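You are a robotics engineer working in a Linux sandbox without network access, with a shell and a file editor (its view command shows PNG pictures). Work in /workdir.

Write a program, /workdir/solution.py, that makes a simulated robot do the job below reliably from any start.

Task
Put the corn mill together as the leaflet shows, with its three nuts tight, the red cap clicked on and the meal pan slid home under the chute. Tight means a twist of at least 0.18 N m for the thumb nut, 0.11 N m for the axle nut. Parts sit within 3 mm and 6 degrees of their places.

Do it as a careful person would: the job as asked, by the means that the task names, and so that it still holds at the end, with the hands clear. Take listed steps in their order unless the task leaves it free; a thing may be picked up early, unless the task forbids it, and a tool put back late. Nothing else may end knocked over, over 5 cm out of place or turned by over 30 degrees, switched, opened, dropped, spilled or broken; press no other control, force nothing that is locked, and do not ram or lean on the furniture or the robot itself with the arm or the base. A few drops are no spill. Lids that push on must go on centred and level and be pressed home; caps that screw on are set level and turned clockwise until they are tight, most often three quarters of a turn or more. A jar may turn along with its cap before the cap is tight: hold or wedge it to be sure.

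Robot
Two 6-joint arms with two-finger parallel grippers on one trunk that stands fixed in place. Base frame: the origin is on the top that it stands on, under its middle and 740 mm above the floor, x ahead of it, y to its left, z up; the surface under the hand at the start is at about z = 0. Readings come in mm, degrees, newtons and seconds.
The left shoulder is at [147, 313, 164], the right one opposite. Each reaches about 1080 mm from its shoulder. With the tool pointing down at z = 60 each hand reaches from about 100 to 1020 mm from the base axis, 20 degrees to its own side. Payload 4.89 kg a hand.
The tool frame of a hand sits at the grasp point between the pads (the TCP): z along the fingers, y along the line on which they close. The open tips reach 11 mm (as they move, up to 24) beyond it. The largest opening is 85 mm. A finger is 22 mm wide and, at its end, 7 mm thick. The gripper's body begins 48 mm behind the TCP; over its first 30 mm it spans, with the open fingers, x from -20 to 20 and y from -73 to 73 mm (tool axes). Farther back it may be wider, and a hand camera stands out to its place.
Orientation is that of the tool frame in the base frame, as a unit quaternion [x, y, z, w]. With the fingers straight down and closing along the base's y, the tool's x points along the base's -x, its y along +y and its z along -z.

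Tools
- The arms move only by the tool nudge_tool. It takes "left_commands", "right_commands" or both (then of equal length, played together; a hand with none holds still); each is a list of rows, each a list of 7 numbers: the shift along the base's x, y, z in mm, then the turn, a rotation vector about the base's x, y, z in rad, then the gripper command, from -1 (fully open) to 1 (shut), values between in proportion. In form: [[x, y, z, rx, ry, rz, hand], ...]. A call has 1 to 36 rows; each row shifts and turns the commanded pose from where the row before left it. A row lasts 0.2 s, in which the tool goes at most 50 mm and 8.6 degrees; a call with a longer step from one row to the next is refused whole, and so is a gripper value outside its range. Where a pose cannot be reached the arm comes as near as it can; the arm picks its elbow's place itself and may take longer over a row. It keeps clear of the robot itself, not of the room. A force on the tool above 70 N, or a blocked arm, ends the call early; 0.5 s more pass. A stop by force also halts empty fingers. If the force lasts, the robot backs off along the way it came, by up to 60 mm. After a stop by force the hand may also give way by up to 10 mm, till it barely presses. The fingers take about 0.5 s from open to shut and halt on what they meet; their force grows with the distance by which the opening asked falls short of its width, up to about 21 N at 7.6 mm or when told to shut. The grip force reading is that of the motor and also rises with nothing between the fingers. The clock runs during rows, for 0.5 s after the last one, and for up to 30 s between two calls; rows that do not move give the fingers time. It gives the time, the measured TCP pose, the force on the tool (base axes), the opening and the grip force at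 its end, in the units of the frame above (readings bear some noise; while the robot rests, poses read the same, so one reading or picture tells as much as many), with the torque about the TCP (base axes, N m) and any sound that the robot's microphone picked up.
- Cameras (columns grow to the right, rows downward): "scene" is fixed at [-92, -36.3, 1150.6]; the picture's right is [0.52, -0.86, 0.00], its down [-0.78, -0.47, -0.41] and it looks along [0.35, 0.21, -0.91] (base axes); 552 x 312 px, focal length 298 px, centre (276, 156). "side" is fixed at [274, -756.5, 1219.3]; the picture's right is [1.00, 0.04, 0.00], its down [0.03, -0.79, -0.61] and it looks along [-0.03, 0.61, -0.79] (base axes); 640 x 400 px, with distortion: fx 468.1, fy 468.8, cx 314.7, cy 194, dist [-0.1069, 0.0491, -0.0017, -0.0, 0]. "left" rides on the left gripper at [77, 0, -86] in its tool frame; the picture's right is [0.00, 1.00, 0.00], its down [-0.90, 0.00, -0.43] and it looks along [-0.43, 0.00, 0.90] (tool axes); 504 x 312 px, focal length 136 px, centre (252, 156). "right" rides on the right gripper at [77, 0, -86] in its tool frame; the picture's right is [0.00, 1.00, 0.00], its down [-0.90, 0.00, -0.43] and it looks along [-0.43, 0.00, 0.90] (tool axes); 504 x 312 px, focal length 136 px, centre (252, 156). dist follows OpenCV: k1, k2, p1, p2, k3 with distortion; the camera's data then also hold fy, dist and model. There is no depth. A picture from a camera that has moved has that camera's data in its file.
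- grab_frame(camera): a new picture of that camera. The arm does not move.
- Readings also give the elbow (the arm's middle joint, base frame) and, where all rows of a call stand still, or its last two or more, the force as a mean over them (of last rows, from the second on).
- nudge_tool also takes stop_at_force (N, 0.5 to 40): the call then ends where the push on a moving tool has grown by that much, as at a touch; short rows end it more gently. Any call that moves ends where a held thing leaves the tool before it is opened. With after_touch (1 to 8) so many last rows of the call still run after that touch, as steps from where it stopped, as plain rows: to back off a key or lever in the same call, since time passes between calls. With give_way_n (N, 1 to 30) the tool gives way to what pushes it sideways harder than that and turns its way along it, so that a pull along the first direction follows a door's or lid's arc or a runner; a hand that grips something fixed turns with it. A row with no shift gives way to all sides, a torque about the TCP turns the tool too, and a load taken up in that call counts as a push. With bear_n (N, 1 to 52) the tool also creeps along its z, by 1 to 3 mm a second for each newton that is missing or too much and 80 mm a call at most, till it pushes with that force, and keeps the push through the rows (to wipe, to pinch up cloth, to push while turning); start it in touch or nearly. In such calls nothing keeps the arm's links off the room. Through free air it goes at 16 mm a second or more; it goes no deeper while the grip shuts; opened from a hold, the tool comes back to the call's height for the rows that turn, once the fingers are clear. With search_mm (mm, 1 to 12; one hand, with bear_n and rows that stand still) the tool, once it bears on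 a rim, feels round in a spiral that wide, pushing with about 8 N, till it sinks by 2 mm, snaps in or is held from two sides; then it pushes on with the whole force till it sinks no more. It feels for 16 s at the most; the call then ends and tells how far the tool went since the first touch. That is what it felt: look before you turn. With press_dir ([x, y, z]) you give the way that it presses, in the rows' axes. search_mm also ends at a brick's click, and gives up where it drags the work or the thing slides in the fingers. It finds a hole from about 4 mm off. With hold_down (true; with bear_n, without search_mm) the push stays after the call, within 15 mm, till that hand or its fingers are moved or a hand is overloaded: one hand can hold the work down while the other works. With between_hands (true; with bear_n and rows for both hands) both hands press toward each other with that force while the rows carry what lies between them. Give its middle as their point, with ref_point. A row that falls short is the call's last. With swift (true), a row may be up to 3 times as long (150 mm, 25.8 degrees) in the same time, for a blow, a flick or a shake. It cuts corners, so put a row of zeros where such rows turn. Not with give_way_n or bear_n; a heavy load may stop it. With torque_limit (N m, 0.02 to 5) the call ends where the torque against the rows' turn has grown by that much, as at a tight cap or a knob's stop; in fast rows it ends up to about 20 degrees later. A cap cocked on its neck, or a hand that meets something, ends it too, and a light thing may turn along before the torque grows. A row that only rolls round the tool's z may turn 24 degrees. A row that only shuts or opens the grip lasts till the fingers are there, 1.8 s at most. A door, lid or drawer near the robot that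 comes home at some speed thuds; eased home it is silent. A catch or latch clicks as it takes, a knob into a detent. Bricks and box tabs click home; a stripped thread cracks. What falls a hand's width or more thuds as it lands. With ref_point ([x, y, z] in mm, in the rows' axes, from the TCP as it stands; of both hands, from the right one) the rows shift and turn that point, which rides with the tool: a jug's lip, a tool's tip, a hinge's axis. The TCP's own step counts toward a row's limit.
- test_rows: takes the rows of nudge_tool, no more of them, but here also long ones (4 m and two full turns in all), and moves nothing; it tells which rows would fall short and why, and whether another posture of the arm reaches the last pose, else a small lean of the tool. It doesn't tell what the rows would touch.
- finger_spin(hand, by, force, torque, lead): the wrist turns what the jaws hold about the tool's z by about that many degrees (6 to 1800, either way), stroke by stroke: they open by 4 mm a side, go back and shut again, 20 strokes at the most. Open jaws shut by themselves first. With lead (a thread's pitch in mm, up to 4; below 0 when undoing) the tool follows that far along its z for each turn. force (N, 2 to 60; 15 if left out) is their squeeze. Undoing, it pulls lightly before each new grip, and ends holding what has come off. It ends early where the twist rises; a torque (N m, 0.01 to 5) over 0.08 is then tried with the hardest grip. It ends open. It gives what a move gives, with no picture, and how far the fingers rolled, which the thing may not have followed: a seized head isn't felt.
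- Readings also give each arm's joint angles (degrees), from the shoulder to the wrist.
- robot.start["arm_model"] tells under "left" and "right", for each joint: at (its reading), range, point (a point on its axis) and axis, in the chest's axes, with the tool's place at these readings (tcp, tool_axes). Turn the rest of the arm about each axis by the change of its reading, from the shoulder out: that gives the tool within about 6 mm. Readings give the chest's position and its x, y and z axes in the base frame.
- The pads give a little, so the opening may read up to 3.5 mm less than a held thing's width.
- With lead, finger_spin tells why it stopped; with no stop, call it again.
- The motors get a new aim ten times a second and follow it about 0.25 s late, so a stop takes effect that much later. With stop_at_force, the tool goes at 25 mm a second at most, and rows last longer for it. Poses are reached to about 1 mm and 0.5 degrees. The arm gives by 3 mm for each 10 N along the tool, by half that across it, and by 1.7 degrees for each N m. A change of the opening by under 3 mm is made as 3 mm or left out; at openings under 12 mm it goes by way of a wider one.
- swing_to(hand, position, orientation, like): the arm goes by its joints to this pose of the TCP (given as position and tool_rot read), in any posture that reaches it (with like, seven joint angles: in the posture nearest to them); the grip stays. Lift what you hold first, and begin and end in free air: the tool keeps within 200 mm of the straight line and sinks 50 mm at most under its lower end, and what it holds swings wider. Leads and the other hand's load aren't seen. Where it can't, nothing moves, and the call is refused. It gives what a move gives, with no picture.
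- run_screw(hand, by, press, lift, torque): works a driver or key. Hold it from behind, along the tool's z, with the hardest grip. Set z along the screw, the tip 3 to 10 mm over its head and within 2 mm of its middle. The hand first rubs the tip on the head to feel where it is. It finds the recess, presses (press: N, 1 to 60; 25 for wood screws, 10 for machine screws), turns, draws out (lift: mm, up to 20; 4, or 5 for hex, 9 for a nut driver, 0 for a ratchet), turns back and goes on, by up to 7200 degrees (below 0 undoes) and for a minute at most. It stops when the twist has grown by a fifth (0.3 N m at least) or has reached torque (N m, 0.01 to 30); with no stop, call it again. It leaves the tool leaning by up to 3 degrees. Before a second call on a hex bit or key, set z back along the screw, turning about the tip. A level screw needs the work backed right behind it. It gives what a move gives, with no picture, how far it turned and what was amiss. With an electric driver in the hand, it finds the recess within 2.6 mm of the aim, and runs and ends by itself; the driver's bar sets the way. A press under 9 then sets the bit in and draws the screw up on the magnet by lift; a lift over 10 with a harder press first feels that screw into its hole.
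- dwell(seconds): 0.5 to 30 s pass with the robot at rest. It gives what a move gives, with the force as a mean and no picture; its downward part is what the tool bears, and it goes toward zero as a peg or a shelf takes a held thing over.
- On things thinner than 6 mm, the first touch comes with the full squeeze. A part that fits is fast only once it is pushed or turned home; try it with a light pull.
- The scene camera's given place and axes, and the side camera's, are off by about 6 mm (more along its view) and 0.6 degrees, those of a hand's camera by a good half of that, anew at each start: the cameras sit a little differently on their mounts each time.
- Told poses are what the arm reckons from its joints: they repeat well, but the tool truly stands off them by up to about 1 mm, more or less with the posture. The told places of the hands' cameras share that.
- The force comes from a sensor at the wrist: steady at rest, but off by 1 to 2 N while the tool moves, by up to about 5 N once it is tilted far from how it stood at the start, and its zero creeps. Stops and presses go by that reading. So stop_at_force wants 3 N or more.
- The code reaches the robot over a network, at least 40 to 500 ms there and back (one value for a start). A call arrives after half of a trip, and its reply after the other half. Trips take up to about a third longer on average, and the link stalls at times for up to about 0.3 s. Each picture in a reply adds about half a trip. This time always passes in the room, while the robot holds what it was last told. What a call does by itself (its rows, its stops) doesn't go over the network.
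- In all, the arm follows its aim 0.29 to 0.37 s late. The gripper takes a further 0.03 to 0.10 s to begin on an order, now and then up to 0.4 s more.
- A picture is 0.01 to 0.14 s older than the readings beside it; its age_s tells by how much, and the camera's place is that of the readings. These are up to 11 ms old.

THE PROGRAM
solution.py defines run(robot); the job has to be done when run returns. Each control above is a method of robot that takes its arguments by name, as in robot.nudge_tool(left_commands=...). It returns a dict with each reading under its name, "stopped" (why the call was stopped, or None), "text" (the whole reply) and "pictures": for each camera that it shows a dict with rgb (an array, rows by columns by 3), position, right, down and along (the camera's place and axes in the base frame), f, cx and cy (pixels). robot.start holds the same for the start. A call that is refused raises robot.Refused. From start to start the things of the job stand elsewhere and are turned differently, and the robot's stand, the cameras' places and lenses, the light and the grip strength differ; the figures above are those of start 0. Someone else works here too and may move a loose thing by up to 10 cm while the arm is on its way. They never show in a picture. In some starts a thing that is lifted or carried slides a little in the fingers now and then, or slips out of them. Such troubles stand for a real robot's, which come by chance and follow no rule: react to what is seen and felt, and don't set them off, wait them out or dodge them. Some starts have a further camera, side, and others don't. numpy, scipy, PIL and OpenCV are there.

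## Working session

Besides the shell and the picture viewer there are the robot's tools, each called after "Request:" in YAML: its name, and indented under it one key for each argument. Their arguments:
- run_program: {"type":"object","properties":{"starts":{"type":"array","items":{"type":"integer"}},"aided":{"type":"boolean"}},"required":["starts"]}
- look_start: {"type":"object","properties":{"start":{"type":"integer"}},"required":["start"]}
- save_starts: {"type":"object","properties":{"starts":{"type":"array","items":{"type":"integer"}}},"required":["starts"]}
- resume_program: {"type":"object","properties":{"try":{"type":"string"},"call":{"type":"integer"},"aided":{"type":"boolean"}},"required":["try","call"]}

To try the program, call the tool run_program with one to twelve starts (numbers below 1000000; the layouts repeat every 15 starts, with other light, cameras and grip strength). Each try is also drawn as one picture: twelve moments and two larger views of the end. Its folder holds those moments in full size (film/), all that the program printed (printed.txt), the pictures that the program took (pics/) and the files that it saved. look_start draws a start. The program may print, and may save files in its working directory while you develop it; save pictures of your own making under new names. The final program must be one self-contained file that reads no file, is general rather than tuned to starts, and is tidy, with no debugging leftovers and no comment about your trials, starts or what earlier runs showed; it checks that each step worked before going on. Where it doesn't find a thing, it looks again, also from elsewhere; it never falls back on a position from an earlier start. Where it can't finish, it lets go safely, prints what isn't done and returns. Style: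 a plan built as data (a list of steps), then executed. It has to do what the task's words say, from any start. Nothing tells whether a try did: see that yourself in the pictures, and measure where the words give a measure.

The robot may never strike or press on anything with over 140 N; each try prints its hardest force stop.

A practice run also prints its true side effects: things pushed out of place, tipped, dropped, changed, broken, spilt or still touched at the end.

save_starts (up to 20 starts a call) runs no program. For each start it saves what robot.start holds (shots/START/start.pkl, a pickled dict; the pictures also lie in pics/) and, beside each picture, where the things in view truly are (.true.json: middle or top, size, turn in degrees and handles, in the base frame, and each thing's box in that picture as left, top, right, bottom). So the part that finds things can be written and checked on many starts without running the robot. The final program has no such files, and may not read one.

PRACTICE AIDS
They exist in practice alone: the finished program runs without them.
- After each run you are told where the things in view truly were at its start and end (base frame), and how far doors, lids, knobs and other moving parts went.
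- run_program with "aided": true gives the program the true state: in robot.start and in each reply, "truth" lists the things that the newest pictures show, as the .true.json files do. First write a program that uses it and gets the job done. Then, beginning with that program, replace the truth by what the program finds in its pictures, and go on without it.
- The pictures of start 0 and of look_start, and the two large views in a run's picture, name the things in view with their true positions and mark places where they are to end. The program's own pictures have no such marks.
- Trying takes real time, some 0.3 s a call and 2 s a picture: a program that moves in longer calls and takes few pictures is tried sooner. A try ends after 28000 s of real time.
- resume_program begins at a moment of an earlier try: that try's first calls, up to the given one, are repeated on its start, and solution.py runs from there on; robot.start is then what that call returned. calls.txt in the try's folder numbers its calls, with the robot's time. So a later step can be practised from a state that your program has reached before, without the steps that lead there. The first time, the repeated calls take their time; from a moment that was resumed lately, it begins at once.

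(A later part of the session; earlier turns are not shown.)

```bash
cd /workdir; ls; cat src/10_geometry.py
```

```text
ba0.py
devlib.py
efit.py
kin.py
millfit.pkl
millfit.py
partfit.py
pics
runs
selfan.py
selffit.py
shots
solution.py
src
start0
t_kin.py
tools.py
v
"""Puts the corn mill together in the order of its leaflet.

The hand cameras are calibrated on the mill's fixed body. Every part is then looked for,
measured from close by, gripped, measured again in the fingers and fitted by feel, and each
step is checked before the next begins. Lengths are in mm, angles in degrees, poses are
4 x 4 matrices in the robot's base frame.
"""
import itertools
from dataclasses import dataclass, field, replace

import cv2
import numpy as np
from scipy.spatial.transform import Rotation


class Setback(Exception):
    """A step went wrong in a way that another attempt may put right."""


class Stuck(Exception):
    """The job cannot go on."""


# ---------------------------------------------------------------- geometry

UP = np.array([0.0, 0.0, 1.0])


def pose(at=(0, 0, 0), yaw=0.0, pitch=0.0):
    """The frame at a point, turned about z and then about its own y."""
    (cy, cp), (sy, sp) = np.cos(np.radians([yaw, pitch])), np.sin(np.radians([yaw, pitch]))
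    return np.array([[cy * cp, -sy, cy * sp, at[0]], [sy * cp, cy, sy * sp, at[1]],
                     [-sp, 0, cp, at[2]], [0, 0, 0, 1.0]])


def small_pose(six):
    """The frame given by a shift and a rotation vector in degrees."""
    frame = pose(six[:3])
    frame[:3, :3] = cv2.Rodrigues(np.radians(np.array(six[3:6], float)))[0]
    return frame


def inverse(frame):
    return np.linalg.inv(frame)


def carry(frame, points):
    return np.asarray(points, float) @ frame[:3, :3].T + frame[:3, 3]


def shifted(frame, by):
    return pose(by) @ frame


def raised(frame, by):
    return shifted(frame, (0, 0, by))


def yaw_of(frame):
    return np.degrees(np.arctan2(-frame[0, 1], frame[1, 1]))


def lean_of(frame):
    """The angle between the frame's z and straight up."""
    return np.degrees(np.arccos(np.clip(frame[2, 2], -1, 1)))


def wrap(angle, period=360.0):
    return (angle + period / 2) % period - period / 2


def length(vectors):
    return np.sqrt((np.asarray(vectors) ** 2).sum(-1))


def unit(vectors):
    return vectors / np.maximum(length(vectors), 1e-9)[..., None]


def gap(a, b):
    """The level distance between two frames."""
    return float(length(a[:2, 3] - b[:2, 3]))


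def turn_between(a, b):
    """The rotation vector (rad, base axes) that takes frame a to frame b."""
    return Rotation.from_matrix(b[:3, :3] @ a[:3, :3].T).as_rotvec()


def line(a, b, step, turn=8.0):
    """Evenly spaced poses after a, up to and including b."""
    shift, spin = b[:3, 3] - a[:3, 3], turn_between(a, b)
    count = int(np.ceil(max(length(shift) / step, np.degrees(length(spin)) / turn, 1)))
    share = np.arange(1, count + 1)[:, None] / count
    frames = np.tile(np.eye(4), (count, 1, 1))
    frames[:, :3, :3] = Rotation.from_rotvec(share * spin).as_matrix() @ a[:3, :3]
    frames[:, :3, 3] = a[:3, 3] + share * shift
    return frames


def drum(radius, z0, z1, at=(0, 0), top=None):
    """An upright cylinder or cone, in the form that depth_off takes."""
    return (*at, 0, 0, radius, radius if top is None else top, z0, z1)


def block(x0, x1, y0, y1, z0, z1):
    """An upright box, in the form that depth_off takes."""
    return ((x0 + x1) / 2, (y0 + y1) / 2, abs(x1 - x0) / 2, abs(y1 - y0) / 2, 0, 0, z0, z1)


def depth_off(solids, points):
    """The signed distance of points from the nearest of the solids."""
    x, y, half_x, half_y, r0, r1, z0, z1 = np.array(solids, float).T
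    px, py, pz = (points[..., k, None] for k in range(3))
    dx, dy = abs(px - x) - half_x, abs(py - y) - half_y
    radius = r0 + (r1 - r0) * np.clip((pz - z0) / (z1 - z0), 0, 1)
    side = np.hypot(np.maximum(dx, 0), np.maximum(dy, 0)) + np.minimum(np.maximum(dx, dy), 0) - radius
    end = np.maximum(z0 - pz, pz - z1)
    return (np.hypot(np.maximum(side, 0), np.maximum(end, 0)) + np.minimum(np.maximum(side, end), 0)).min(-1)


def off_segment(points, a, b):
    along = b - a
    share = np.clip(((points - a) * along).sum(-1) / (along * along).sum(-1), 0, 1)
    return length(points - a - share[..., None] * along)
```

```bash
cd /workdir; cat src/30_arm.py; cat tools.py
```

```text
# ---------------------------------------------------------------- the robot's shape

SIDES = {"left": 1, "right": -1}
JOINT_LOW = np.array([-165, -90, 8, -60, 12, -170])
JOINT_HIGH = np.array([165, 105, 160, 268, 165, 170])
UPPER_ARM, FOREARM, ARM_OFFSET, WRIST_LINK, TOOL_LENGTH = 425, 392, 134, 100, 242
FULL_OPENING, PAD_HALF_WIDTH = 85.0, 11.0
CAMERA_AT = np.array([77.0, 0, -86])
STAND = [drum(55, 0, 45), block(-115, 55, -22, 22, 45, 105)]
POLE = np.array([-15.0, 0, 100]), np.array([-220.0, 0, 800])
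BODY_MARGIN = 28.0


def tip_reach(opening):
    """How far the finger tips lie beyond the TCP."""
    return np.sqrt(57.5 ** 2 - (opening / 2 - 5.5) ** 2) - 33


def hand_balls(opening):
    """The gripper as balls (x, y, z, radius) in the tool frame; the pads come first."""
    tip, half = tip_reach(opening), opening / 2
    signs = list(itertools.product((1, -1), repeat=2))
    balls = [(5 * i, j * (half + 6.3), tip - z, 6.3) for i, j in signs for z in (6.3, 15, 24, 33)]
    links = (((half + 21, tip - 48), (55 + 0.06 * opening, -62 - 0.22 * opening), 10, 9.5),
             ((half + 8, tip - 44), (14, -78), 11, 8))
    for start, end, x, radius in links:
        balls += [(i * x, j * y, z, radius) for i, j in signs for y, z in np.linspace(start, end, 4)]
    balls += [(0, y, z, 19) for y, z in ((-10, -65), (10, -65), (-22, -82), (22, -82), (-45, -82), (45, -82))]
    balls += [(24 * np.cos(a), 24 * np.sin(a), -105, 15) for a in np.arange(8) * np.pi / 4]
    balls += [(-40, j * 8, -96 + i * 8, 14) for i, j in signs]
    balls += [(82 + i * 9, j * 9, -95 - i * 4, 15) for i, j in signs]
    return np.array(balls + [(52, 0, -110, 10), (0, 0, -135, 39)], float)


PAD_BALLS = 16


def skeleton(side, joints):
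    """The points and axes of an arm for rows of joint angles, and its tool poses."""
    j1, j2, j3, j4, j5, j6 = np.radians(np.atleast_2d(joints)).T[..., None]
    sign, zero = SIDES[side], np.zeros_like(j1)
    ahead = np.hstack([np.cos(j1), -sign * np.sin(j1), zero])
    inward = np.hstack([-np.sin(j1), -sign * np.cos(j1), zero])

    def leaning(angle):
        return np.sin(angle) * ahead + np.cos(angle) * UP

    base = np.array([60.0, 420 * sign, 164]) + zero
    elbow = base + 7 * inward + UPPER_ARM * leaning(j2)
    wrist1 = elbow + FOREARM * leaning(j2 + j3)
    wrist2 = wrist1 + (ARM_OFFSET - 7) * inward
    link = leaning(j2 + j3 - j4 + np.pi / 2)
    wrist3 = wrist2 + WRIST_LINK * link
    z = np.cos(j5) * inward + np.sin(j5) * leaning(j2 + j3 - j4 + np.pi)
    x = -np.cos(j6) * link + sign * np.sin(j6) * np.cross(z, link)
    tool = np.tile(np.eye(4), (len(z), 1, 1))
    tool[:, :3] = np.stack([x, np.cross(z, x), z, wrist3 + TOOL_LENGTH * z], -1)
    return dict(base=base, inward=inward, upper=leaning(j2), elbow=elbow, wrist1=wrist1,
                wrist2=wrist2, wrist3=wrist3, link=link, z=z, tool=tool)


def joints_for(side, tools):
    """The elbow-up joint angles for tool poses; NaN where there are none in range."""
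    tools = np.asarray(tools).reshape(-1, 4, 4)
    sign, x, z = SIDES[side], tools[:, :3, 0], tools[:, :3, 2]
    wrist = tools[:, :3, 3] - TOOL_LENGTH * z - [60, 420 * sign, 164]
    with np.errstate(invalid="ignore"):
        heading = np.arctan2(wrist[:, 1], wrist[:, 0]) + sign * np.arcsin(ARM_OFFSET / length(wrist[:, :2]))
        ahead = np.stack([np.cos(heading), np.sin(heading), 0 * heading], -1)
        inward = sign * np.cross(ahead, UP)
        link = unit(sign * np.cross(inward, z))
        wrist = wrist - WRIST_LINK * link
        out, up = (wrist * ahead).sum(1), wrist[:, 2]
        j3 = np.arccos((out ** 2 + up ** 2 - UPPER_ARM ** 2 - FOREARM ** 2) / (2 * UPPER_ARM * FOREARM))
        j2 = np.arctan2(out, up) - np.arctan2(FOREARM * np.sin(j3), UPPER_ARM + FOREARM * np.cos(j3))
        j4 = j2 + j3 + np.pi / 2 - np.arctan2((link * ahead).sum(1), link[:, 2])
        j5 = np.arccos((z * inward).sum(1))
        j6 = np.arctan2(sign * (np.cross(z, link) * x).sum(1), -(link * x).sum(1))
        joints = np.degrees(np.stack([-sign * heading, j2, j3, j4, j5, j6], -1))
        joints[~((joints > JOINT_LOW) & (joints < JOINT_HIGH)).all(1)] = np.nan
    return joints


def limbs(bones):
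    """An arm's links as capsules (start, end, radius): those at its shoulder, then the outer ones."""
    base, inward, elbow = bones["base"], bones["inward"], bones["elbow"]
    shoulder, w1, w2, w3 = base + 138 * inward, bones["wrist1"], bones["wrist2"], bones["wrist3"]
    inner = [(base - 164 * UP, base + 10 * UP, 60), (base - 190 * UP, base - 150 * UP, 76),
             (base, base + 150 * inward, 60), (shoulder, shoulder + 60 * bones["upper"], 58),
             (shoulder, shoulder + UPPER_ARM * bones["upper"], 50)]
    outer = [(elbow + 15 * inward, elbow + 140 * inward, 57), (elbow, w1, 40), (w1 - 15 * inward, w2, 40),
             (w2 - 20 * bones["link"], w3, 40), (w3 - 20 * bones["z"], w3 + 97 * bones["z"], 40)]
    return inner, outer


def balls_along(capsules):
    """Capsules as rows of balls, one row for each posture."""
    rows = []
    for a, b, radius in capsules:
        count = int(length(b - a).max() / (0.8 * radius)) + 2
        centres = np.linspace(a, b, count, axis=1)
        rows.append(np.concatenate([centres, np.full_like(centres[..., :1], radius)], -1))
    return np.concatenate(rows, 1)


def balls_at(tools, balls):
    """Balls given in the tool frame, for each tool pose."""
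    centres = np.einsum("nij,kj->nki", tools[:, :3, :3], balls[:, :3]) + tools[:, None, :3, 3]
    return np.concatenate([centres, np.broadcast_to(balls[:, 3:], centres[..., :1].shape)], -1)


def whole_arm(side, joints):
    """One posture of an arm with its hand, as capsules."""
    bones = skeleton(side, joints)
    hand = [((0, -40, -60), (0, 40, -60), 40), ((0, -45, -10), (0, 45, -10), 30), ((-30, 0, -100), (80, 0, -95), 28)]
    hand = [(carry(bones["tool"][0], a), carry(bones["tool"][0], b), radius) for a, b, radius in hand]
    inner, outer = limbs(bones)
    return [(a[0], b[0], radius) for a, b, radius in inner + outer] + hand


# ---------------------------------------------------------------- keeping clear

ROOM = np.array([[-420, -860], [790, 860]])


@dataclass
class Space:
    """What one arm has to keep clear of: the table, the things on it and the robot itself."""
    side: str
    things: list
    other_joints: np.ndarray

    def clearance(self, joints, opening, load=None, body_margin=BODY_MARGIN):
        """The room to spare for each posture, negative where it collides; load is balls in the tool frame."""
        spare = np.full(len(joints), -np.inf)
        valid = np.isfinite(joints).all(1)
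        if not valid.any():
            return spare
        bones = skeleton(self.side, joints[valid])
        inner, outer = limbs(bones)
        own = hand_balls(opening) if load is None else np.vstack([hand_balls(opening), load])
        hand, wrist = balls_at(bones["tool"], own), balls_along(outer[2:])
        front = np.concatenate([hand, wrist], 1)
        balls = np.concatenate([front, balls_along(inner[2:] + outer[:2])], 1)
        centres, radii = balls[..., :3], balls[..., 3]
        body = [off_segment(front[..., :3], a[:, None], b[:, None]) - front[..., 3] - radius for a, b, radius in inner]
        body += [off_segment(hand[..., :3], a[:, None], b[:, None]) - hand[..., 3] - radius for a, b, radius in outer[:2]]
        body += [off_segment(centres, a, b) - radii - radius
                 for a, b, radius in whole_arm(SIDES_OTHER[self.side], self.other_joints) + [(*POLE, 25)]]
        body.append(depth_off(STAND, centres) - radii + body_margin / 2)
        least = np.min([room.min(1) for room in body], 0) - body_margin
        least = np.where(least < 0, least, least + 10)
        walls = np.minimum(centres[..., :2] - ROOM[0], ROOM[1] - centres[..., :2]).min(-1) - radii
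        least = np.minimum(least, np.minimum(walls.min(1), (centres[..., 2] - radii)[:, PAD_BALLS:].min(1) - 4))
        loose = np.where(np.arange(balls.shape[1]) < len(own), 0, 8) + radii
        for thing in self.things:
            local = carry(inverse(thing.pose), centres)
            near = length(local) < thing.kind.extent + radii + 60
            room = np.full(radii.shape, 50.0)
            room[near] = depth_off(thing.kind.solids, local[near]) - loose[near] - thing.doubt
            least = np.minimum(least, room.min(1))
        spare[valid] = least
        return spare

    def room_at(self, tools, opening, load=None):
        return self.clearance(joints_for(self.side, tools), opening, load)

    def sweep(self, start, goal):
        """Joint angles from start to goal, in steps that a row can make."""
        tools = skeleton(self.side, np.linspace(start, goal, 25))["tool"]
        shift = length(np.diff(tools[:, :3, 3], axis=0)).max() / 42
        turn = max(np.degrees(length(turn_between(a, b))) for a, b in zip(tools, tools[1:])) / 7.5
        return np.linspace(start, goal, int(24 * max(shift, turn)) + 2)

    def route(self, start, goal, opening, load=None):
        """Tool poses of a free path between two postures, by way of others if need be; None if there is none."""
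        ends = self.clearance(np.array([start, goal]), opening, load)
        if ends[1] < 0:
            return None
        floor = min(skeleton(self.side, [start, goal])["tool"][:, 2, 3].min(), TRAVEL_HEIGHT) - 5
        known = {}

        def leg(i, j):
            if (i, j) not in known:
                steps = self.sweep(stops[i], stops[j])
                fine = np.linspace(stops[i], stops[j], 2 * len(steps) - 1)
                tools = skeleton(self.side, fine)["tool"]
                away = length(tools[:, None, :3, 3] - end_points)
                wanted = np.minimum(ends - 1 + 0.15 * away, 20).min(1)
                free = tools[:, 2, 3].min() > floor and (self.clearance(fine, opening, load) > wanted).all()
                known[i, j] = steps[1:] if free else None
            return known[i, j]

        end_tools = skeleton(self.side, [start, goal])["tool"]
        end_points = end_tools[:, :3, 3]
        stops = [start, goal]
        for end, tool in zip((start, goal), end_tools):
            for rise in (40, 100, 180):
                stops += [joints_for(self.side, raised(tool, rise))[0], joints_for(self.side, tool @ pose((0, 0, -rise)))[0]]
            for (out, z), share in itertools.product(((400, 200), (400, 330), (560, 330)), (0, 0.5)):
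                stop = posture(self.side, 0, out, z)
                stop[[0, 5]] = (end + share * (start + goal - 2 * end))[[0, 5]]
                stops.append(stop)
        usable = 2 + np.flatnonzero(self.clearance(np.array(stops[2:]), opening, load) > 5)
        chains = [(0, *via, 1) for count in range(3) for via in itertools.permutations(usable, count)]
        chains.sort(key=lambda chain: sum(length((stops[i] - stops[j]) * JOINT_COST) + 5 for i, j in zip(chain, chain[1:])))
        for chain in chains:
            pairs = list(zip(chain, chain[1:]))
            if all(leg(*pair) is not None for pair in pairs[:1] + pairs[:0:-1]):
                return skeleton(self.side, np.vstack([leg(*pair) for pair in pairs]))["tool"]
        return None


SIDES_OTHER = {"left": "right", "right": "left"}
JOINT_COST = np.array([1, 1, 1, 0.5, 0.5, 0.3])
TRAVEL_HEIGHT = 150.0


def posture(side, heading, out, z):
    """The joint angles with the tool down, that far out along a heading (positive outward) and that high."""
    sign = SIDES[side]
    joints = joints_for(side, pose((60 + out, (420 - ARM_OFFSET) * sign, z), 0, 180))[0]
    joints[0] = -heading
    return joints
import pickle, json, numpy as np, cv2, glob, os
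from PIL import Image
def load(s):
    return pickle.load(open(f'/workdir/shots/{s}/start.pkl','rb'))
def truth(s):
    return json.load(open(f'/workdir/shots/{s}/pics/000_scene.true.json'))['things']
def up(im,k,interp=cv2.INTER_CUBIC):
    return cv2.resize(im,None,fx=k,fy=k,interpolation=interp)
def save(name,im):
    Image.fromarray(np.ascontiguousarray(im)).save(f'/workdir/v/{name}.png')
def rd(p):
    return np.array(Image.open(p).convert('RGB'))
def grid(ims,cols):
    h=max(i.shape[0] for i in ims); w=max(i.shape[1] for i in ims)
    rows=(len(ims)+cols-1)//cols
    out=np.zeros((rows*h,cols*w,3),np.uint8)
    for k,i in enumerate(ims):
        out[(k//cols)*h:(k//cols)*h+i.shape[0],(k%cols)*w:(k%cols)*w+i.shape[1]]=i
    return out
def camR(p): return np.array([p['right'],p['down'],p['along']],float)
def ray(p,u,v):
    return camR(p).T@np.array([(u-p['cx'])/p['f'],(v-p['cy'])/p.get('fy',p['f']),1.])
def onz(p,u,v,z=0):
    d=ray(p,u,v); o=np.array(p['position'],float); return o+d*(z-o[2])/d[2]
def proj(p,X):
    q=(np.asarray(X,float)-np.array(p['position']))@camR(p).T
    x=q[...,0]/q[...,2]; y=q[...,1]/q[...,2]
    if 'dist' in p:
        k1,k2,p1,p2,k3=p['dist']; r=x*x+y*y; g=1+k1*r+k2*r*r+k3*r**3
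        x,y=x*g+2*p1*x*y+p2*(r+2*x*x), y*g+p1*(r+2*y*y)+2*p2*x*y
    return np.stack([p['cx']+p['f']*x,p['cy']+p.get('fy',p['f'])*y],-1)
def ortho(p,x0,x1,y0,y1,res=1.,z=0):
    X,Y=np.meshgrid(np.arange(x1,x0,-res),np.arange(y1,y0,-res),indexing='ij')
    uv=proj(p,np.stack([X,Y,np.full_like(X,z)],-1)).astype(np.float32)
    return cv2.remap(p['rgb'],uv[...,0],uv[...,1],cv2.INTER_CUBIC)
def pk(f): return pickle.load(open(f,'rb'))[0]
def crop(p,u0,u1,v0,v1,k,lines=(),flip=False,step=10,gain=1.):
    im=p['rgb'][v0:v1,u0:u1]
    if gain!=1: im=(255*(im/255.)**(1/gain)).astype(np.uint8)
    im=np.ascontiguousarray(up(im,k))
    for L in lines:
        col=(255,0,255)
        if isinstance(L,tuple): L,col=L
        q=(proj(p,L)+OFF-[u0,v0])*k
        if len(q)==1: cv2.circle(im,tuple(np.round((q[0]-.5)*16).astype(int)),40,col,1,cv2.LINE_AA,4)
        else: cv2.polylines(im,[np.round((q-.5)*16).astype(np.int32)],False,col,1,cv2.LINE_AA,4)
    for u in range(-(-u0//step)*step,u1,step):
        x=int((u-u0)*k); cv2.line(im,(x,0),(x,6),(0,255,255),1); cv2.putText(im,str(u),(x+2,14),0,.35,(0,255,255),1)
    for v in range(-(-v0//step)*step,v1,step):
        y=int((v-v0)*k); cv2.line(im,(0,y),(6,y),(0,255,255),1); cv2.putText(im,str(v),(8,y+4),0,.35,(0,255,255),1)
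    return im
OFF=0.
def tri(obs):
    A=np.zeros((3,3)); b=np.zeros(3)
    for p,u,v in obs:
        d=ray(p,u,v); d/=np.linalg.norm(d); M=np.eye(3)-np.outer(d,d); A+=M; b+=M@p['position']
    X=np.linalg.solve(A,b)
    return X,[np.round(proj(p,X)-[u,v],1) for p,u,v in obs]
def box(x0,x1,y0,y1,z0,z1):
    a=[[x0,y0],[x1,y0],[x1,y1],[x0,y1],[x0,y0]]
    return [np.array([[x,y,z] for x,y in a],float) for z in (z0,z1)]+[np.array([[x,y,z0],[x,y,z1]],float) for x,y in a[:4]]
def circ(c,r,z,n=48):
    a=np.linspace(0,2*np.pi,n+1); return np.c_[c[0]+r*np.cos(a),c[1]+r*np.sin(a),np.full(n+1,z)]
def plane_view(p,o,e1,e2,r1,r2,res):
    A,B=np.meshgrid(np.arange(r1[0],r1[1],res),np.arange(r2[0],r2[1],res))
    uv=(proj(p,np.array(o)+A[...,None]*np.array(e1)+B[...,None]*np.array(e2))-.5).astype(np.float32)
    im=cv2.remap(p['rgb'],uv[...,0],uv[...,1],cv2.INTER_CUBIC)
    im=(255*(im/255.)**.55).astype(np.uint8)
    for a in range(-(-int(r1[0])//10)*10,int(r1[1]),10):
        x=int((a-r1[0])/res); cv2.line(im,(x,0),(x,im.shape[0]),(0,255,255) if a else (255,0,0),1) if a%20==0 else None; cv2.putText(im,str(a),(x+2,12),0,.35,(255,0,0),1) if a%20==0 else None
    for a in range(-(-int(r2[0])//10)*10,int(r2[1]),10):
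        y=int((a-r2[0])/res); cv2.line(im,(0,y),(im.shape[1],y),(0,255,255) if a else (255,0,0),1) if a%20==0 else None; cv2.putText(im,str(a),(2,y-2),0,.35,(255,0,0),1) if a%20==0 else None
    return im
```

```bash
cd /workdir; cat devlib.py; cat efit.py; cat millfit.py; cat partfit.py; ls runs runs/005_start14 shots/0
```

```text
import numpy as np, pickle, time
from scipy.spatial.transform import Rotation as Rot
R0=np.diag([-1.,1,-1])
CAM_P=np.array([77.,0,-86])
def rz(a): return Rot.from_euler('z',a,degrees=True).as_matrix()
def ry(a): return Rot.from_euler('y',a,degrees=True).as_matrix()
def rx(a): return Rot.from_euler('x',a,degrees=True).as_matrix()
class Bot:
    def __init__(s,robot):
        s.r=robot; s.last=robot.start; s.g={'left':-1,'right':-1}; s.n=0
    def pose(s,h):
        return np.array(s.last[h+'_position'],float), Rot.from_quat(s.last[h+'_tool_rot']).as_matrix()
    def rows(s,h,rows,**k):
        s.last=s.r.nudge_tool(**{h+'_commands':[[float(x) for x in r] for r in rows]},**k)
        return s.last
    def move(s,h,p,R=None,g=None,step=45,**k):
        p0,Ra=s.pose(h)
        if R is None: R=Ra
        if g is not None: s.g[h]=g
        d=np.array(p,float)-p0; w=Rot.from_matrix(R@Ra.T).as_rotvec()
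        n=int(max(1,np.ceil(np.linalg.norm(d)/step),np.ceil(np.linalg.norm(w)/0.14)))
        row=list(d/n)+list(w/n)+[s.g[h]]
        while n>0:
            m=min(n,36); s.rows(h,[row]*m,**k); n-=m
            if s.last['stopped']: print('STOP',s.last['stopped']); break
        return s.last
    def pic(s,cam,name=None):
        r=s.r.grab_frame(camera=cam)
        p=r['pictures'][cam]
        if name: pickle.dump((p,{k:v for k,v in r.items() if k!='pictures'}),open(f'{name}.pkl','wb'))
        return p
import numpy as np, cv2
from scipy.spatial.transform import Rotation as Rot
from tools import *
def lineE(a,b,z,step=2.,trim=3.):
    a=np.array(a,float); b=np.array(b,float); L=np.linalg.norm(b-a); t=(b-a)/L
    s=np.linspace(trim,L-trim,STEPN.setdefault((len(STEPN) if CNT[0]<0 else CNT[0]),max(2,int((L-2*trim)/step)))); CNT[0]+=1
    P=np.c_[a+s[:,None]*t,np.full(len(s),z)]; N=np.tile([t[1],-t[0],0],(len(s),1)); return P,N
STEPN={}; CNT=[0]
def arcE(c,r,z,a0=0,a1=360,n=48,sign=1):
    a=np.radians(np.linspace(a0,a1,n,endpoint=False)+(a1-a0)/n/2); N=np.c_[np.cos(a),np.sin(a),0*a]
    return np.r_[c,z]+r*N,N*sign
def corr(p,c):
    q=dict(p); R=camR(p); q['position']=np.array(p['position'])+R.T@c[:3]
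    R2=Rot.from_rotvec(np.radians(c[3:6])).as_matrix().T@R
    q['right'],q['down'],q['along']=R2; return q
def keyimg(p,k):
    c=p.setdefault('_k',{})
    if k not in c: c[k]=cv2.GaussianBlur((p['rgb'].astype(np.float32)@np.array(k,np.float32)),(0,0),.5)
    return c[k]
def measure(p,q,P,N,k,reach,gmin=4):
    uv=proj(q,P); T=np.cross([0,0,1],N); t=proj(q,P+T*.1)-uv; t/=np.linalg.norm(t,axis=1)[:,None]
    n=np.c_[t[:,1],-t[:,0]]; n*=np.sign(((proj(q,P+N*.1)-uv)*n).sum(1))[:,None]
    s=np.arange(-reach-.75,reach+.76,.25)
    g=(uv[:,None]+s[None,:,None]*n[:,None]-.5).astype(np.float32)
    pr=cv2.remap(keyimg(p,k),g[...,0],g[...,1],cv2.INTER_CUBIC,borderMode=cv2.BORDER_REPLICATE)
    d=(pr[:,:-4]-pr[:,4:]); s=s[2:-2]
    i=np.argmax(d[:,1:-1],1)+1; r=np.arange(len(i)); a,b,c=d[r,i-1],d[r,i],d[r,i+1]
    ok=(b>=a)&(b>=c)&(b>gmin)&(uv[:,0]>3)&(uv[:,0]<501)&(uv[:,1]>3)&(uv[:,1]<309)
    off=s[i]+.25*.5*(a-c)/np.minimum(a-2*b+c,-1e-6)
    return uv+off[:,None]*n,n,ok,b
GRIP=np.zeros((312,504),np.uint8)
cv2.fillPoly(GRIP,[np.array([[30,312],[110,215],[150,215],[188,174],[210,174],[205,250],[300,250],[295,174],[318,174],[355,215],[395,215],[475,312]])],1)
def free(q,P):
    uv=np.clip(proj(q,P),0,[503,311]).astype(int); return GRIP[uv[:,1],uv[:,0]]==0
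def gn(resf,x,sig,x0,iters=3,c=.4):
    for it in range(iters):
        r=resf(x); J=np.stack([(resf(x+np.eye(len(x))[i]*1e-3)-r)/1e-3 for i in range(len(x))],1)
        w=1/(1+(r/c)**2)/.3**2/4
        H=J.T@(J*w[:,None])+np.diag(1/sig**2)
        x=x-np.linalg.solve(H,J.T@(w*r)+(x-x0)/sig**2)
    return x,r,np.sqrt(np.diag(np.linalg.inv(H)))
GREEN=(-1,1,0); LUM=(.33,.34,.33); DARK=(-.33,-.34,-.33)
from efit import *
import sys
names='xf xb hy zp ey ex ze ro ri zr'.split()
d0=np.array([-111,53.5,74,10,101,13.4,80,46,40,84.])
def model(d):
    xf,xb,hy,zp,ey,ex,ze,ro,ri,zr=d; CNT[0]=0; E=[]
    c=[(xf,-hy),(xb,-hy),(xb,hy),(xf,hy)]
    for i in range(4): E.append((*lineE(c[i],c[(i+1)%4],zp),GREEN,True))
    for s in (1,-1):
        c=[(ex*s,48*s),(ex*s,ey*s),(-ex*s,ey*s),(-ex*s,48*s)]
        for i in range(3): E.append((*lineE(c[i],c[i+1],ze),GREEN,True))
    E.append((*arcE((0,0),ro,zr,-60,60,30),GREEN,True))
    E.append((*arcE((0,0),ri,zr,sign=-1,n=90),LUM,False))
    return E
def inside(X,g=0):
    r=np.hypot(X[...,0],X[...,1]); z=X[...,2]
    return ((r<46+g)&(z<84)&(z>55))|((abs(X[...,0])<13.4+g)&(abs(X[...,1])<101+g)&(z<80)&(z>64))|((abs(X[...,1])<14+g)&(X[...,0]<0)&(X[...,0]>-69-g)&(z<69)&(z>50))|((X[...,0]>-111-g)&(X[...,0]<53.5+g)&(abs(X[...,1])<74+g)&(z<10)&(z>0))|((np.hypot(X[...,0],abs(X[...,1])-87)<3+g)&(z<118)&(z>80))|((r<4+g)&(z<186)&(z>86))
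def world(P,m):
    return P@Rot.from_euler('z',m[2],degrees=True).as_matrix().T+[m[0],m[1],0]
sets=[([pk(f'runs/004_start0/m{k}.pkl') for k in (0,1,3,4,5)],[260,129.1,0],[-1.1,.88,3.51,0,0,-.16]),
 ([pk(f'runs/005_start14/mill_left{k}.pkl') for k in range(5)],None,[0]*6),([pk(f'runs/005_start14/mill_right{k}.pkl') for k in range(5)],None,[0]*6)]
m14=onz(sets[2][0][0],252+(608-400)/1.25-160,(440-300)/1.25,84); print(m14)
x=np.concatenate([d0]+[np.r_[m if m else [m14[0],m14[1],0],c,0,0] for _,m,c in sets]); x0=x.copy()
for i in range(3): x0[10+11*i+3:10+11*i+9]=0
sig=np.concatenate([np.full(10,3.)]+[[50,50,5,3,3,3,.3,.3,.3,.15,.15]]*3); sig[3]=1
for it,reach in enumerate((5,4,3,2,1.5,1.5,1.2)):
    if it<3: sg=sig.copy(); sg[:10]=.01
    else: sg=sig
    M=[]; E=model(x[:10])
    for si,(ps,_,_) in enumerate(sets):
        y=x[10+11*si:21+11*si]
        for p in ps:
            q=corr(p,y[3:9]); cam=(q['position']-[y[0],y[1],0])@Rot.from_euler('z',y[2],degrees=True).as_matrix()
            for ei,(P,N,k,sil) in enumerate(E):
                Pw=world(P,y); Nw=world(N,[0,0,y[2]])
                uv,n,ok,g=measure(p,q,Pw,Nw,k,reach); ok&=free(q,Pw)
                v=cam-P; v/=v[:,2:]
                ok&=~inside(P[:,None]+v[:,None]*np.arange(8,190,2.)[None,:,None],4).any(1)
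                if sil:
                    ok&=(v*N).sum(1)<0
                    ok&=~inside((P+N*5)[:,None]-v[:,None]*np.arange(0,85,1.)[None,:,None],1).any(1)
                if ok.any(): M.append((si,p,ei,ok,uv[ok],n[ok],sil))
    def resf(x):
        E=model(x[:10]); out=[]; Q={}
        for si,p,ei,ok,uv,n,sil in M:
            y=x[10+11*si:21+11*si]
            if id(p) not in Q: Q[id(p)]=corr(p,y[3:9])
            out.append(((proj(Q[id(p)],world(E[ei][0][ok],y))-uv)*n).sum(1)+y[9 if sil else 10])
        return np.concatenate(out)
    x,r,sd=gn(resf,x,sg,x0,2,c=reach/4)
print(len(r),np.median(abs(r)))
print({n:(round(float(v),2),round(float(s),2)) for n,v,s in zip(names,x,sd)})
np.set_printoptions(suppress=True,linewidth=150)
for i in range(3): print(x[10+11*i:21+11*i].round(2)); print('   ',sd[10+11*i:21+11*i].round(2))
pickle.dump(x,open('millfit.pkl','wb'))
ims=[]
for si,k in ((0,0),(1,1),(2,0)):
    p=sets[si][0][k]; y=x[10+11*si:21+11*si]; q=corr(p,y[3:9]); c=proj(q,world(np.array([-20,0,50]),y)).astype(int)
    im=crop(q,c[0]-68,c[0]+68,max(0,c[1]-75),c[1]+70,4,step=1000)
    for s2,p2,ei,ok,uv,n,sil in M:
        if p2 is p:
            for a in uv: cv2.circle(im,tuple(((a-[c[0]-68,max(0,c[1]-75)])*4).astype(int)),1,(255,0,255),-1)
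    ims.append(im)
save('a',grid(ims,3))
from efit import *
np.set_printoptions(suppress=True,linewidth=150)
X=pickle.load(open('millfit.pkl','rb')); CAL={'left':X[24:30],'right':X[35:41]}
T=truth(14); d='runs/005_start14/'
def sq(a,z,sign):
    c=[(-a,-a),(a,-a),(a,a),(-a,a)]; E=[lineE(c[i],c[(i+1)%4],z,.7,1.5) for i in range(4)]
    return np.vstack([e[0] for e in E]),np.vstack([e[1] for e in E])*sign
BLUE=(-.5,0,1); YEL=(.3,.7,-1.2); RED=(1,-1.4,0)
def ears(ey,ex,z,k,r0=50):
    E=[]
    for s in (1,-1):
        c=[(r0*s,-ex*s),(ey*s,-ex*s),(ey*s,ex*s),(r0*s,ex*s)]
        for i in range(3): E.append((*lineE(c[i],c[i+1],z,1),k))
    return E
def rect(a,b,z,k,trim):
    c=[(-a,-b),(a,-b),(a,b),(-a,b)]; return [(*lineE(c[i],c[(i+1)%4],z,1,trim),k) for i in range(4)]
C=lambda r,z,k,s=1,c=(0,0):(*arcE(c,r,z,sign=s),k)
M={0:(lambda d:[C(d[0],d[2],YEL),C(d[1],d[2],LUM,-1)],[14,4.5,8]),
12:(lambda d:[C(d[0],d[2],YEL),C(d[1],d[2],LUM,-1)],[14,3.3,15]),
13:(lambda d:[C(d[0],d[2],YEL),C(d[1],d[2],LUM,-1)],[14,3.3,15]),
1:(lambda d:[(*sq(d[0],d[2],1),BLUE),C(d[1],d[2],LUM,-1)],[8,4.5,100]),
2:(lambda d:[C(d[0],d[2],BLUE),(*sq(d[1],d[2],-1),LUM)],[19,8.5,24]),
3:(lambda d:[C(d[0],d[2],BLUE),(*sq(d[1],d[2],-1),LUM)],[17,8.5,38]),
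8:(lambda d:[C(d[0],d[2],BLUE),(*sq(d[1],d[2],-1),LUM)],[16,8.5,16]),
6:(lambda d:[C(d[0],d[2],DARK),C(d[1],d[2],LUM,-1)],[10,4,8]),
7:(lambda d:[C(d[0],d[2],DARK),C(d[1],d[2],LUM,-1)],[10,4,8]),
15:(lambda d:[C(d[0],d[1],DARK)],[17,18]),
14:(lambda d:[C(d[0],d[1],RED)],[9,12]),
10:(lambda d:[C(d[0],d[1],LUM,-1)],[4.5,40]),
4:(lambda d:[C(d[0],d[2],BLUE),C(d[1],d[2],LUM,-1),C(d[3],d[2],LUM,-1,(d[4],0)),C(d[3],d[2],LUM,-1,(-d[4],0))]+ears(d[5],d[6],d[2],BLUE),[47,22,12,4,87,102,13]),
5:(lambda d:[C(d[0],d[1],RED),C(d[3],d[2],LUM,-1,(d[4],0)),C(d[3],d[2],LUM,-1,(-d[4],0))]+ears(d[5],d[6],d[2],RED,70),[50,55,4,4,87,102,13]),
11:(lambda d:rect(d[0],d[1],d[2],BLUE,9),[28,33,32]),
}
ims=[]
for i,(f,d0) in M.items():
    t=T[i]; h='left' if t['centre'][1]>-30 else 'right'
    ps=[corr(pk(d+f"p_{t['name'].replace(' ','_')}_{i}_{k}.pkl"),CAL[h]) for k in (0,1)]
    x=np.r_[t['centre'][:2],t['yaw'],d0].astype(float); x0=x.copy(); sig=np.r_[3,3,3,np.full(len(d0),3.)]
    STEPN.clear()
    def W(P,x,o=1): return P@Rot.from_euler('z',x[2],degrees=True).as_matrix().T+np.array([x[0],x[1],0])*o
    def mod(x): CNT[0]=0; return f(x[3:])
    for reach in (3,2,1.5,1.2,1.2):
        S=[]
        for p in ps:
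            for ei,(P,N,k) in enumerate(mod(x)):
                Pw,Nw=W(P,x),W(N,x,0); uv,n,ok,g=measure(p,p,Pw,Nw,k,reach,6); v=p['position']-Pw
                ok&=free(p,Pw)&((v*Nw).sum(1)/v[:,2]<.1)
                S.append((p,ei,ok,uv[ok],n[ok]))
        def resf(x):
            E=mod(x); return np.concatenate([((proj(p,W(E[ei][0][ok],x))-uv)*n).sum(1) for p,ei,ok,uv,n in S if ok.any()])
        x,r,sd=gn(resf,x,sig,x0,3,reach/4)
    print(t['name'],(x[:3]-x0[:3]).round(1),x[3:].round(2),sd[3:].round(2),len(r),np.median(abs(r)).round(2))
runs:
002_start1
003_start0
004_start0
005_start14
006_start0
007_start0
008_start14

runs/005_start14:
calls.txt
film
film.png
g_0.pkl
g_20.pkl
g_40.pkl
g_60.pkl
g_85.pkl
g_side.pkl
gl_0.pkl
gl_20.pkl
gl_40.pkl
gl_60.pkl
gl_85.pkl
mill_left0.pkl
mill_left1.pkl
mill_left2.pkl
mill_left3.pkl
mill_left4.pkl
mill_right0.pkl
mill_right1.pkl
mill_right2.pkl
mill_right3.pkl
mill_right4.pkl
p_axle_nut_15_0.pkl
p_axle_nut_15_1.pkl
p_burr_ring_4_0.pkl
p_burr_ring_4_1.pkl
p_cone_burr_2_0.pkl
p_cone_burr_2_1.pkl
p_corn_hopper_5_0.pkl
p_corn_hopper_5_1.pkl
p_crank_grip_10_0.pkl
p_crank_grip_10_1.pkl
p_feed_worm_3_0.pkl
p_feed_worm_3_1.pkl
p_grip_cap_14_0.pkl
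p_grip_cap_14_1.pkl
p_meal_pan_11_0.pkl
p_meal_pan_11_1.pkl
p_mill_crank_9_0.pkl
p_mill_crank_9_1.pkl
p_spacing_collar_8_0.pkl
p_spacing_collar_8_1.pkl
p_square_drive_sleeve_1_0.pkl
p_square_drive_sleeve_1_1.pkl
p_stud_spacer_6_0.pkl
p_stud_spacer_6_1.pkl
p_stud_spacer_7_0.pkl
p_stud_spacer_7_1.pkl
p_thrust_ring_0_0.pkl
p_thrust_ring_0_1.pkl
p_thumb_nut_12_0.pkl
p_thumb_nut_12_1.pkl
p_thumb_nut_13_0.pkl
p_thumb_nut_13_1.pkl
pics
printed.txt
solution.py

shots/0:
pics
start.pkl
```

Request:
look_start:
  start: 0

```text
clock: 0.0
left_position: [479.5, 587.4, 401.8]
left_tool_rot: [0.0, 1.0, 0.0, 0.0]
left_contact_force: [0.0, 0.0, 0.0]
left_torque: [0.0, 0.0, 0.0]
left_gripper_width: 85.2
left_gripper_force: 0.1
left_joint angles: [-39.0, -7.6, 0.0, 89.0, 81.4, 90.0, -39.0]
left_elbow: [20.9, 378.8, 584.9]
right_position: [474.7, 1.2, 413.7]
right_tool_rot: [-0.003, 1.0, -0.002, 0.0]
right_contact_force: [0.0, 0.0, 0.0]
right_torque: [0.0, 0.0, 0.0]
right_gripper_width: 85.2
right_gripper_force: 0.1
right_joint angles: [32.4, 12.5, 0.0, 66.2, 78.6, 90.1, 32.1]
right_elbow: [134.0, -364.9, 579.1]
chest position: [-0.1, 0.0, 164.1]
chest axes: [[1.0, 0.0, 0.0], [0.0, 1.0, 0.0], [0.0, 0.0, 1.0]]
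pictures: runs/009_start0/pics/000_scene.png, runs/009_start0/pics/000_right.png, runs/009_start0/pics/000_left.png, runs/009_start0/pics/000_side.png
```

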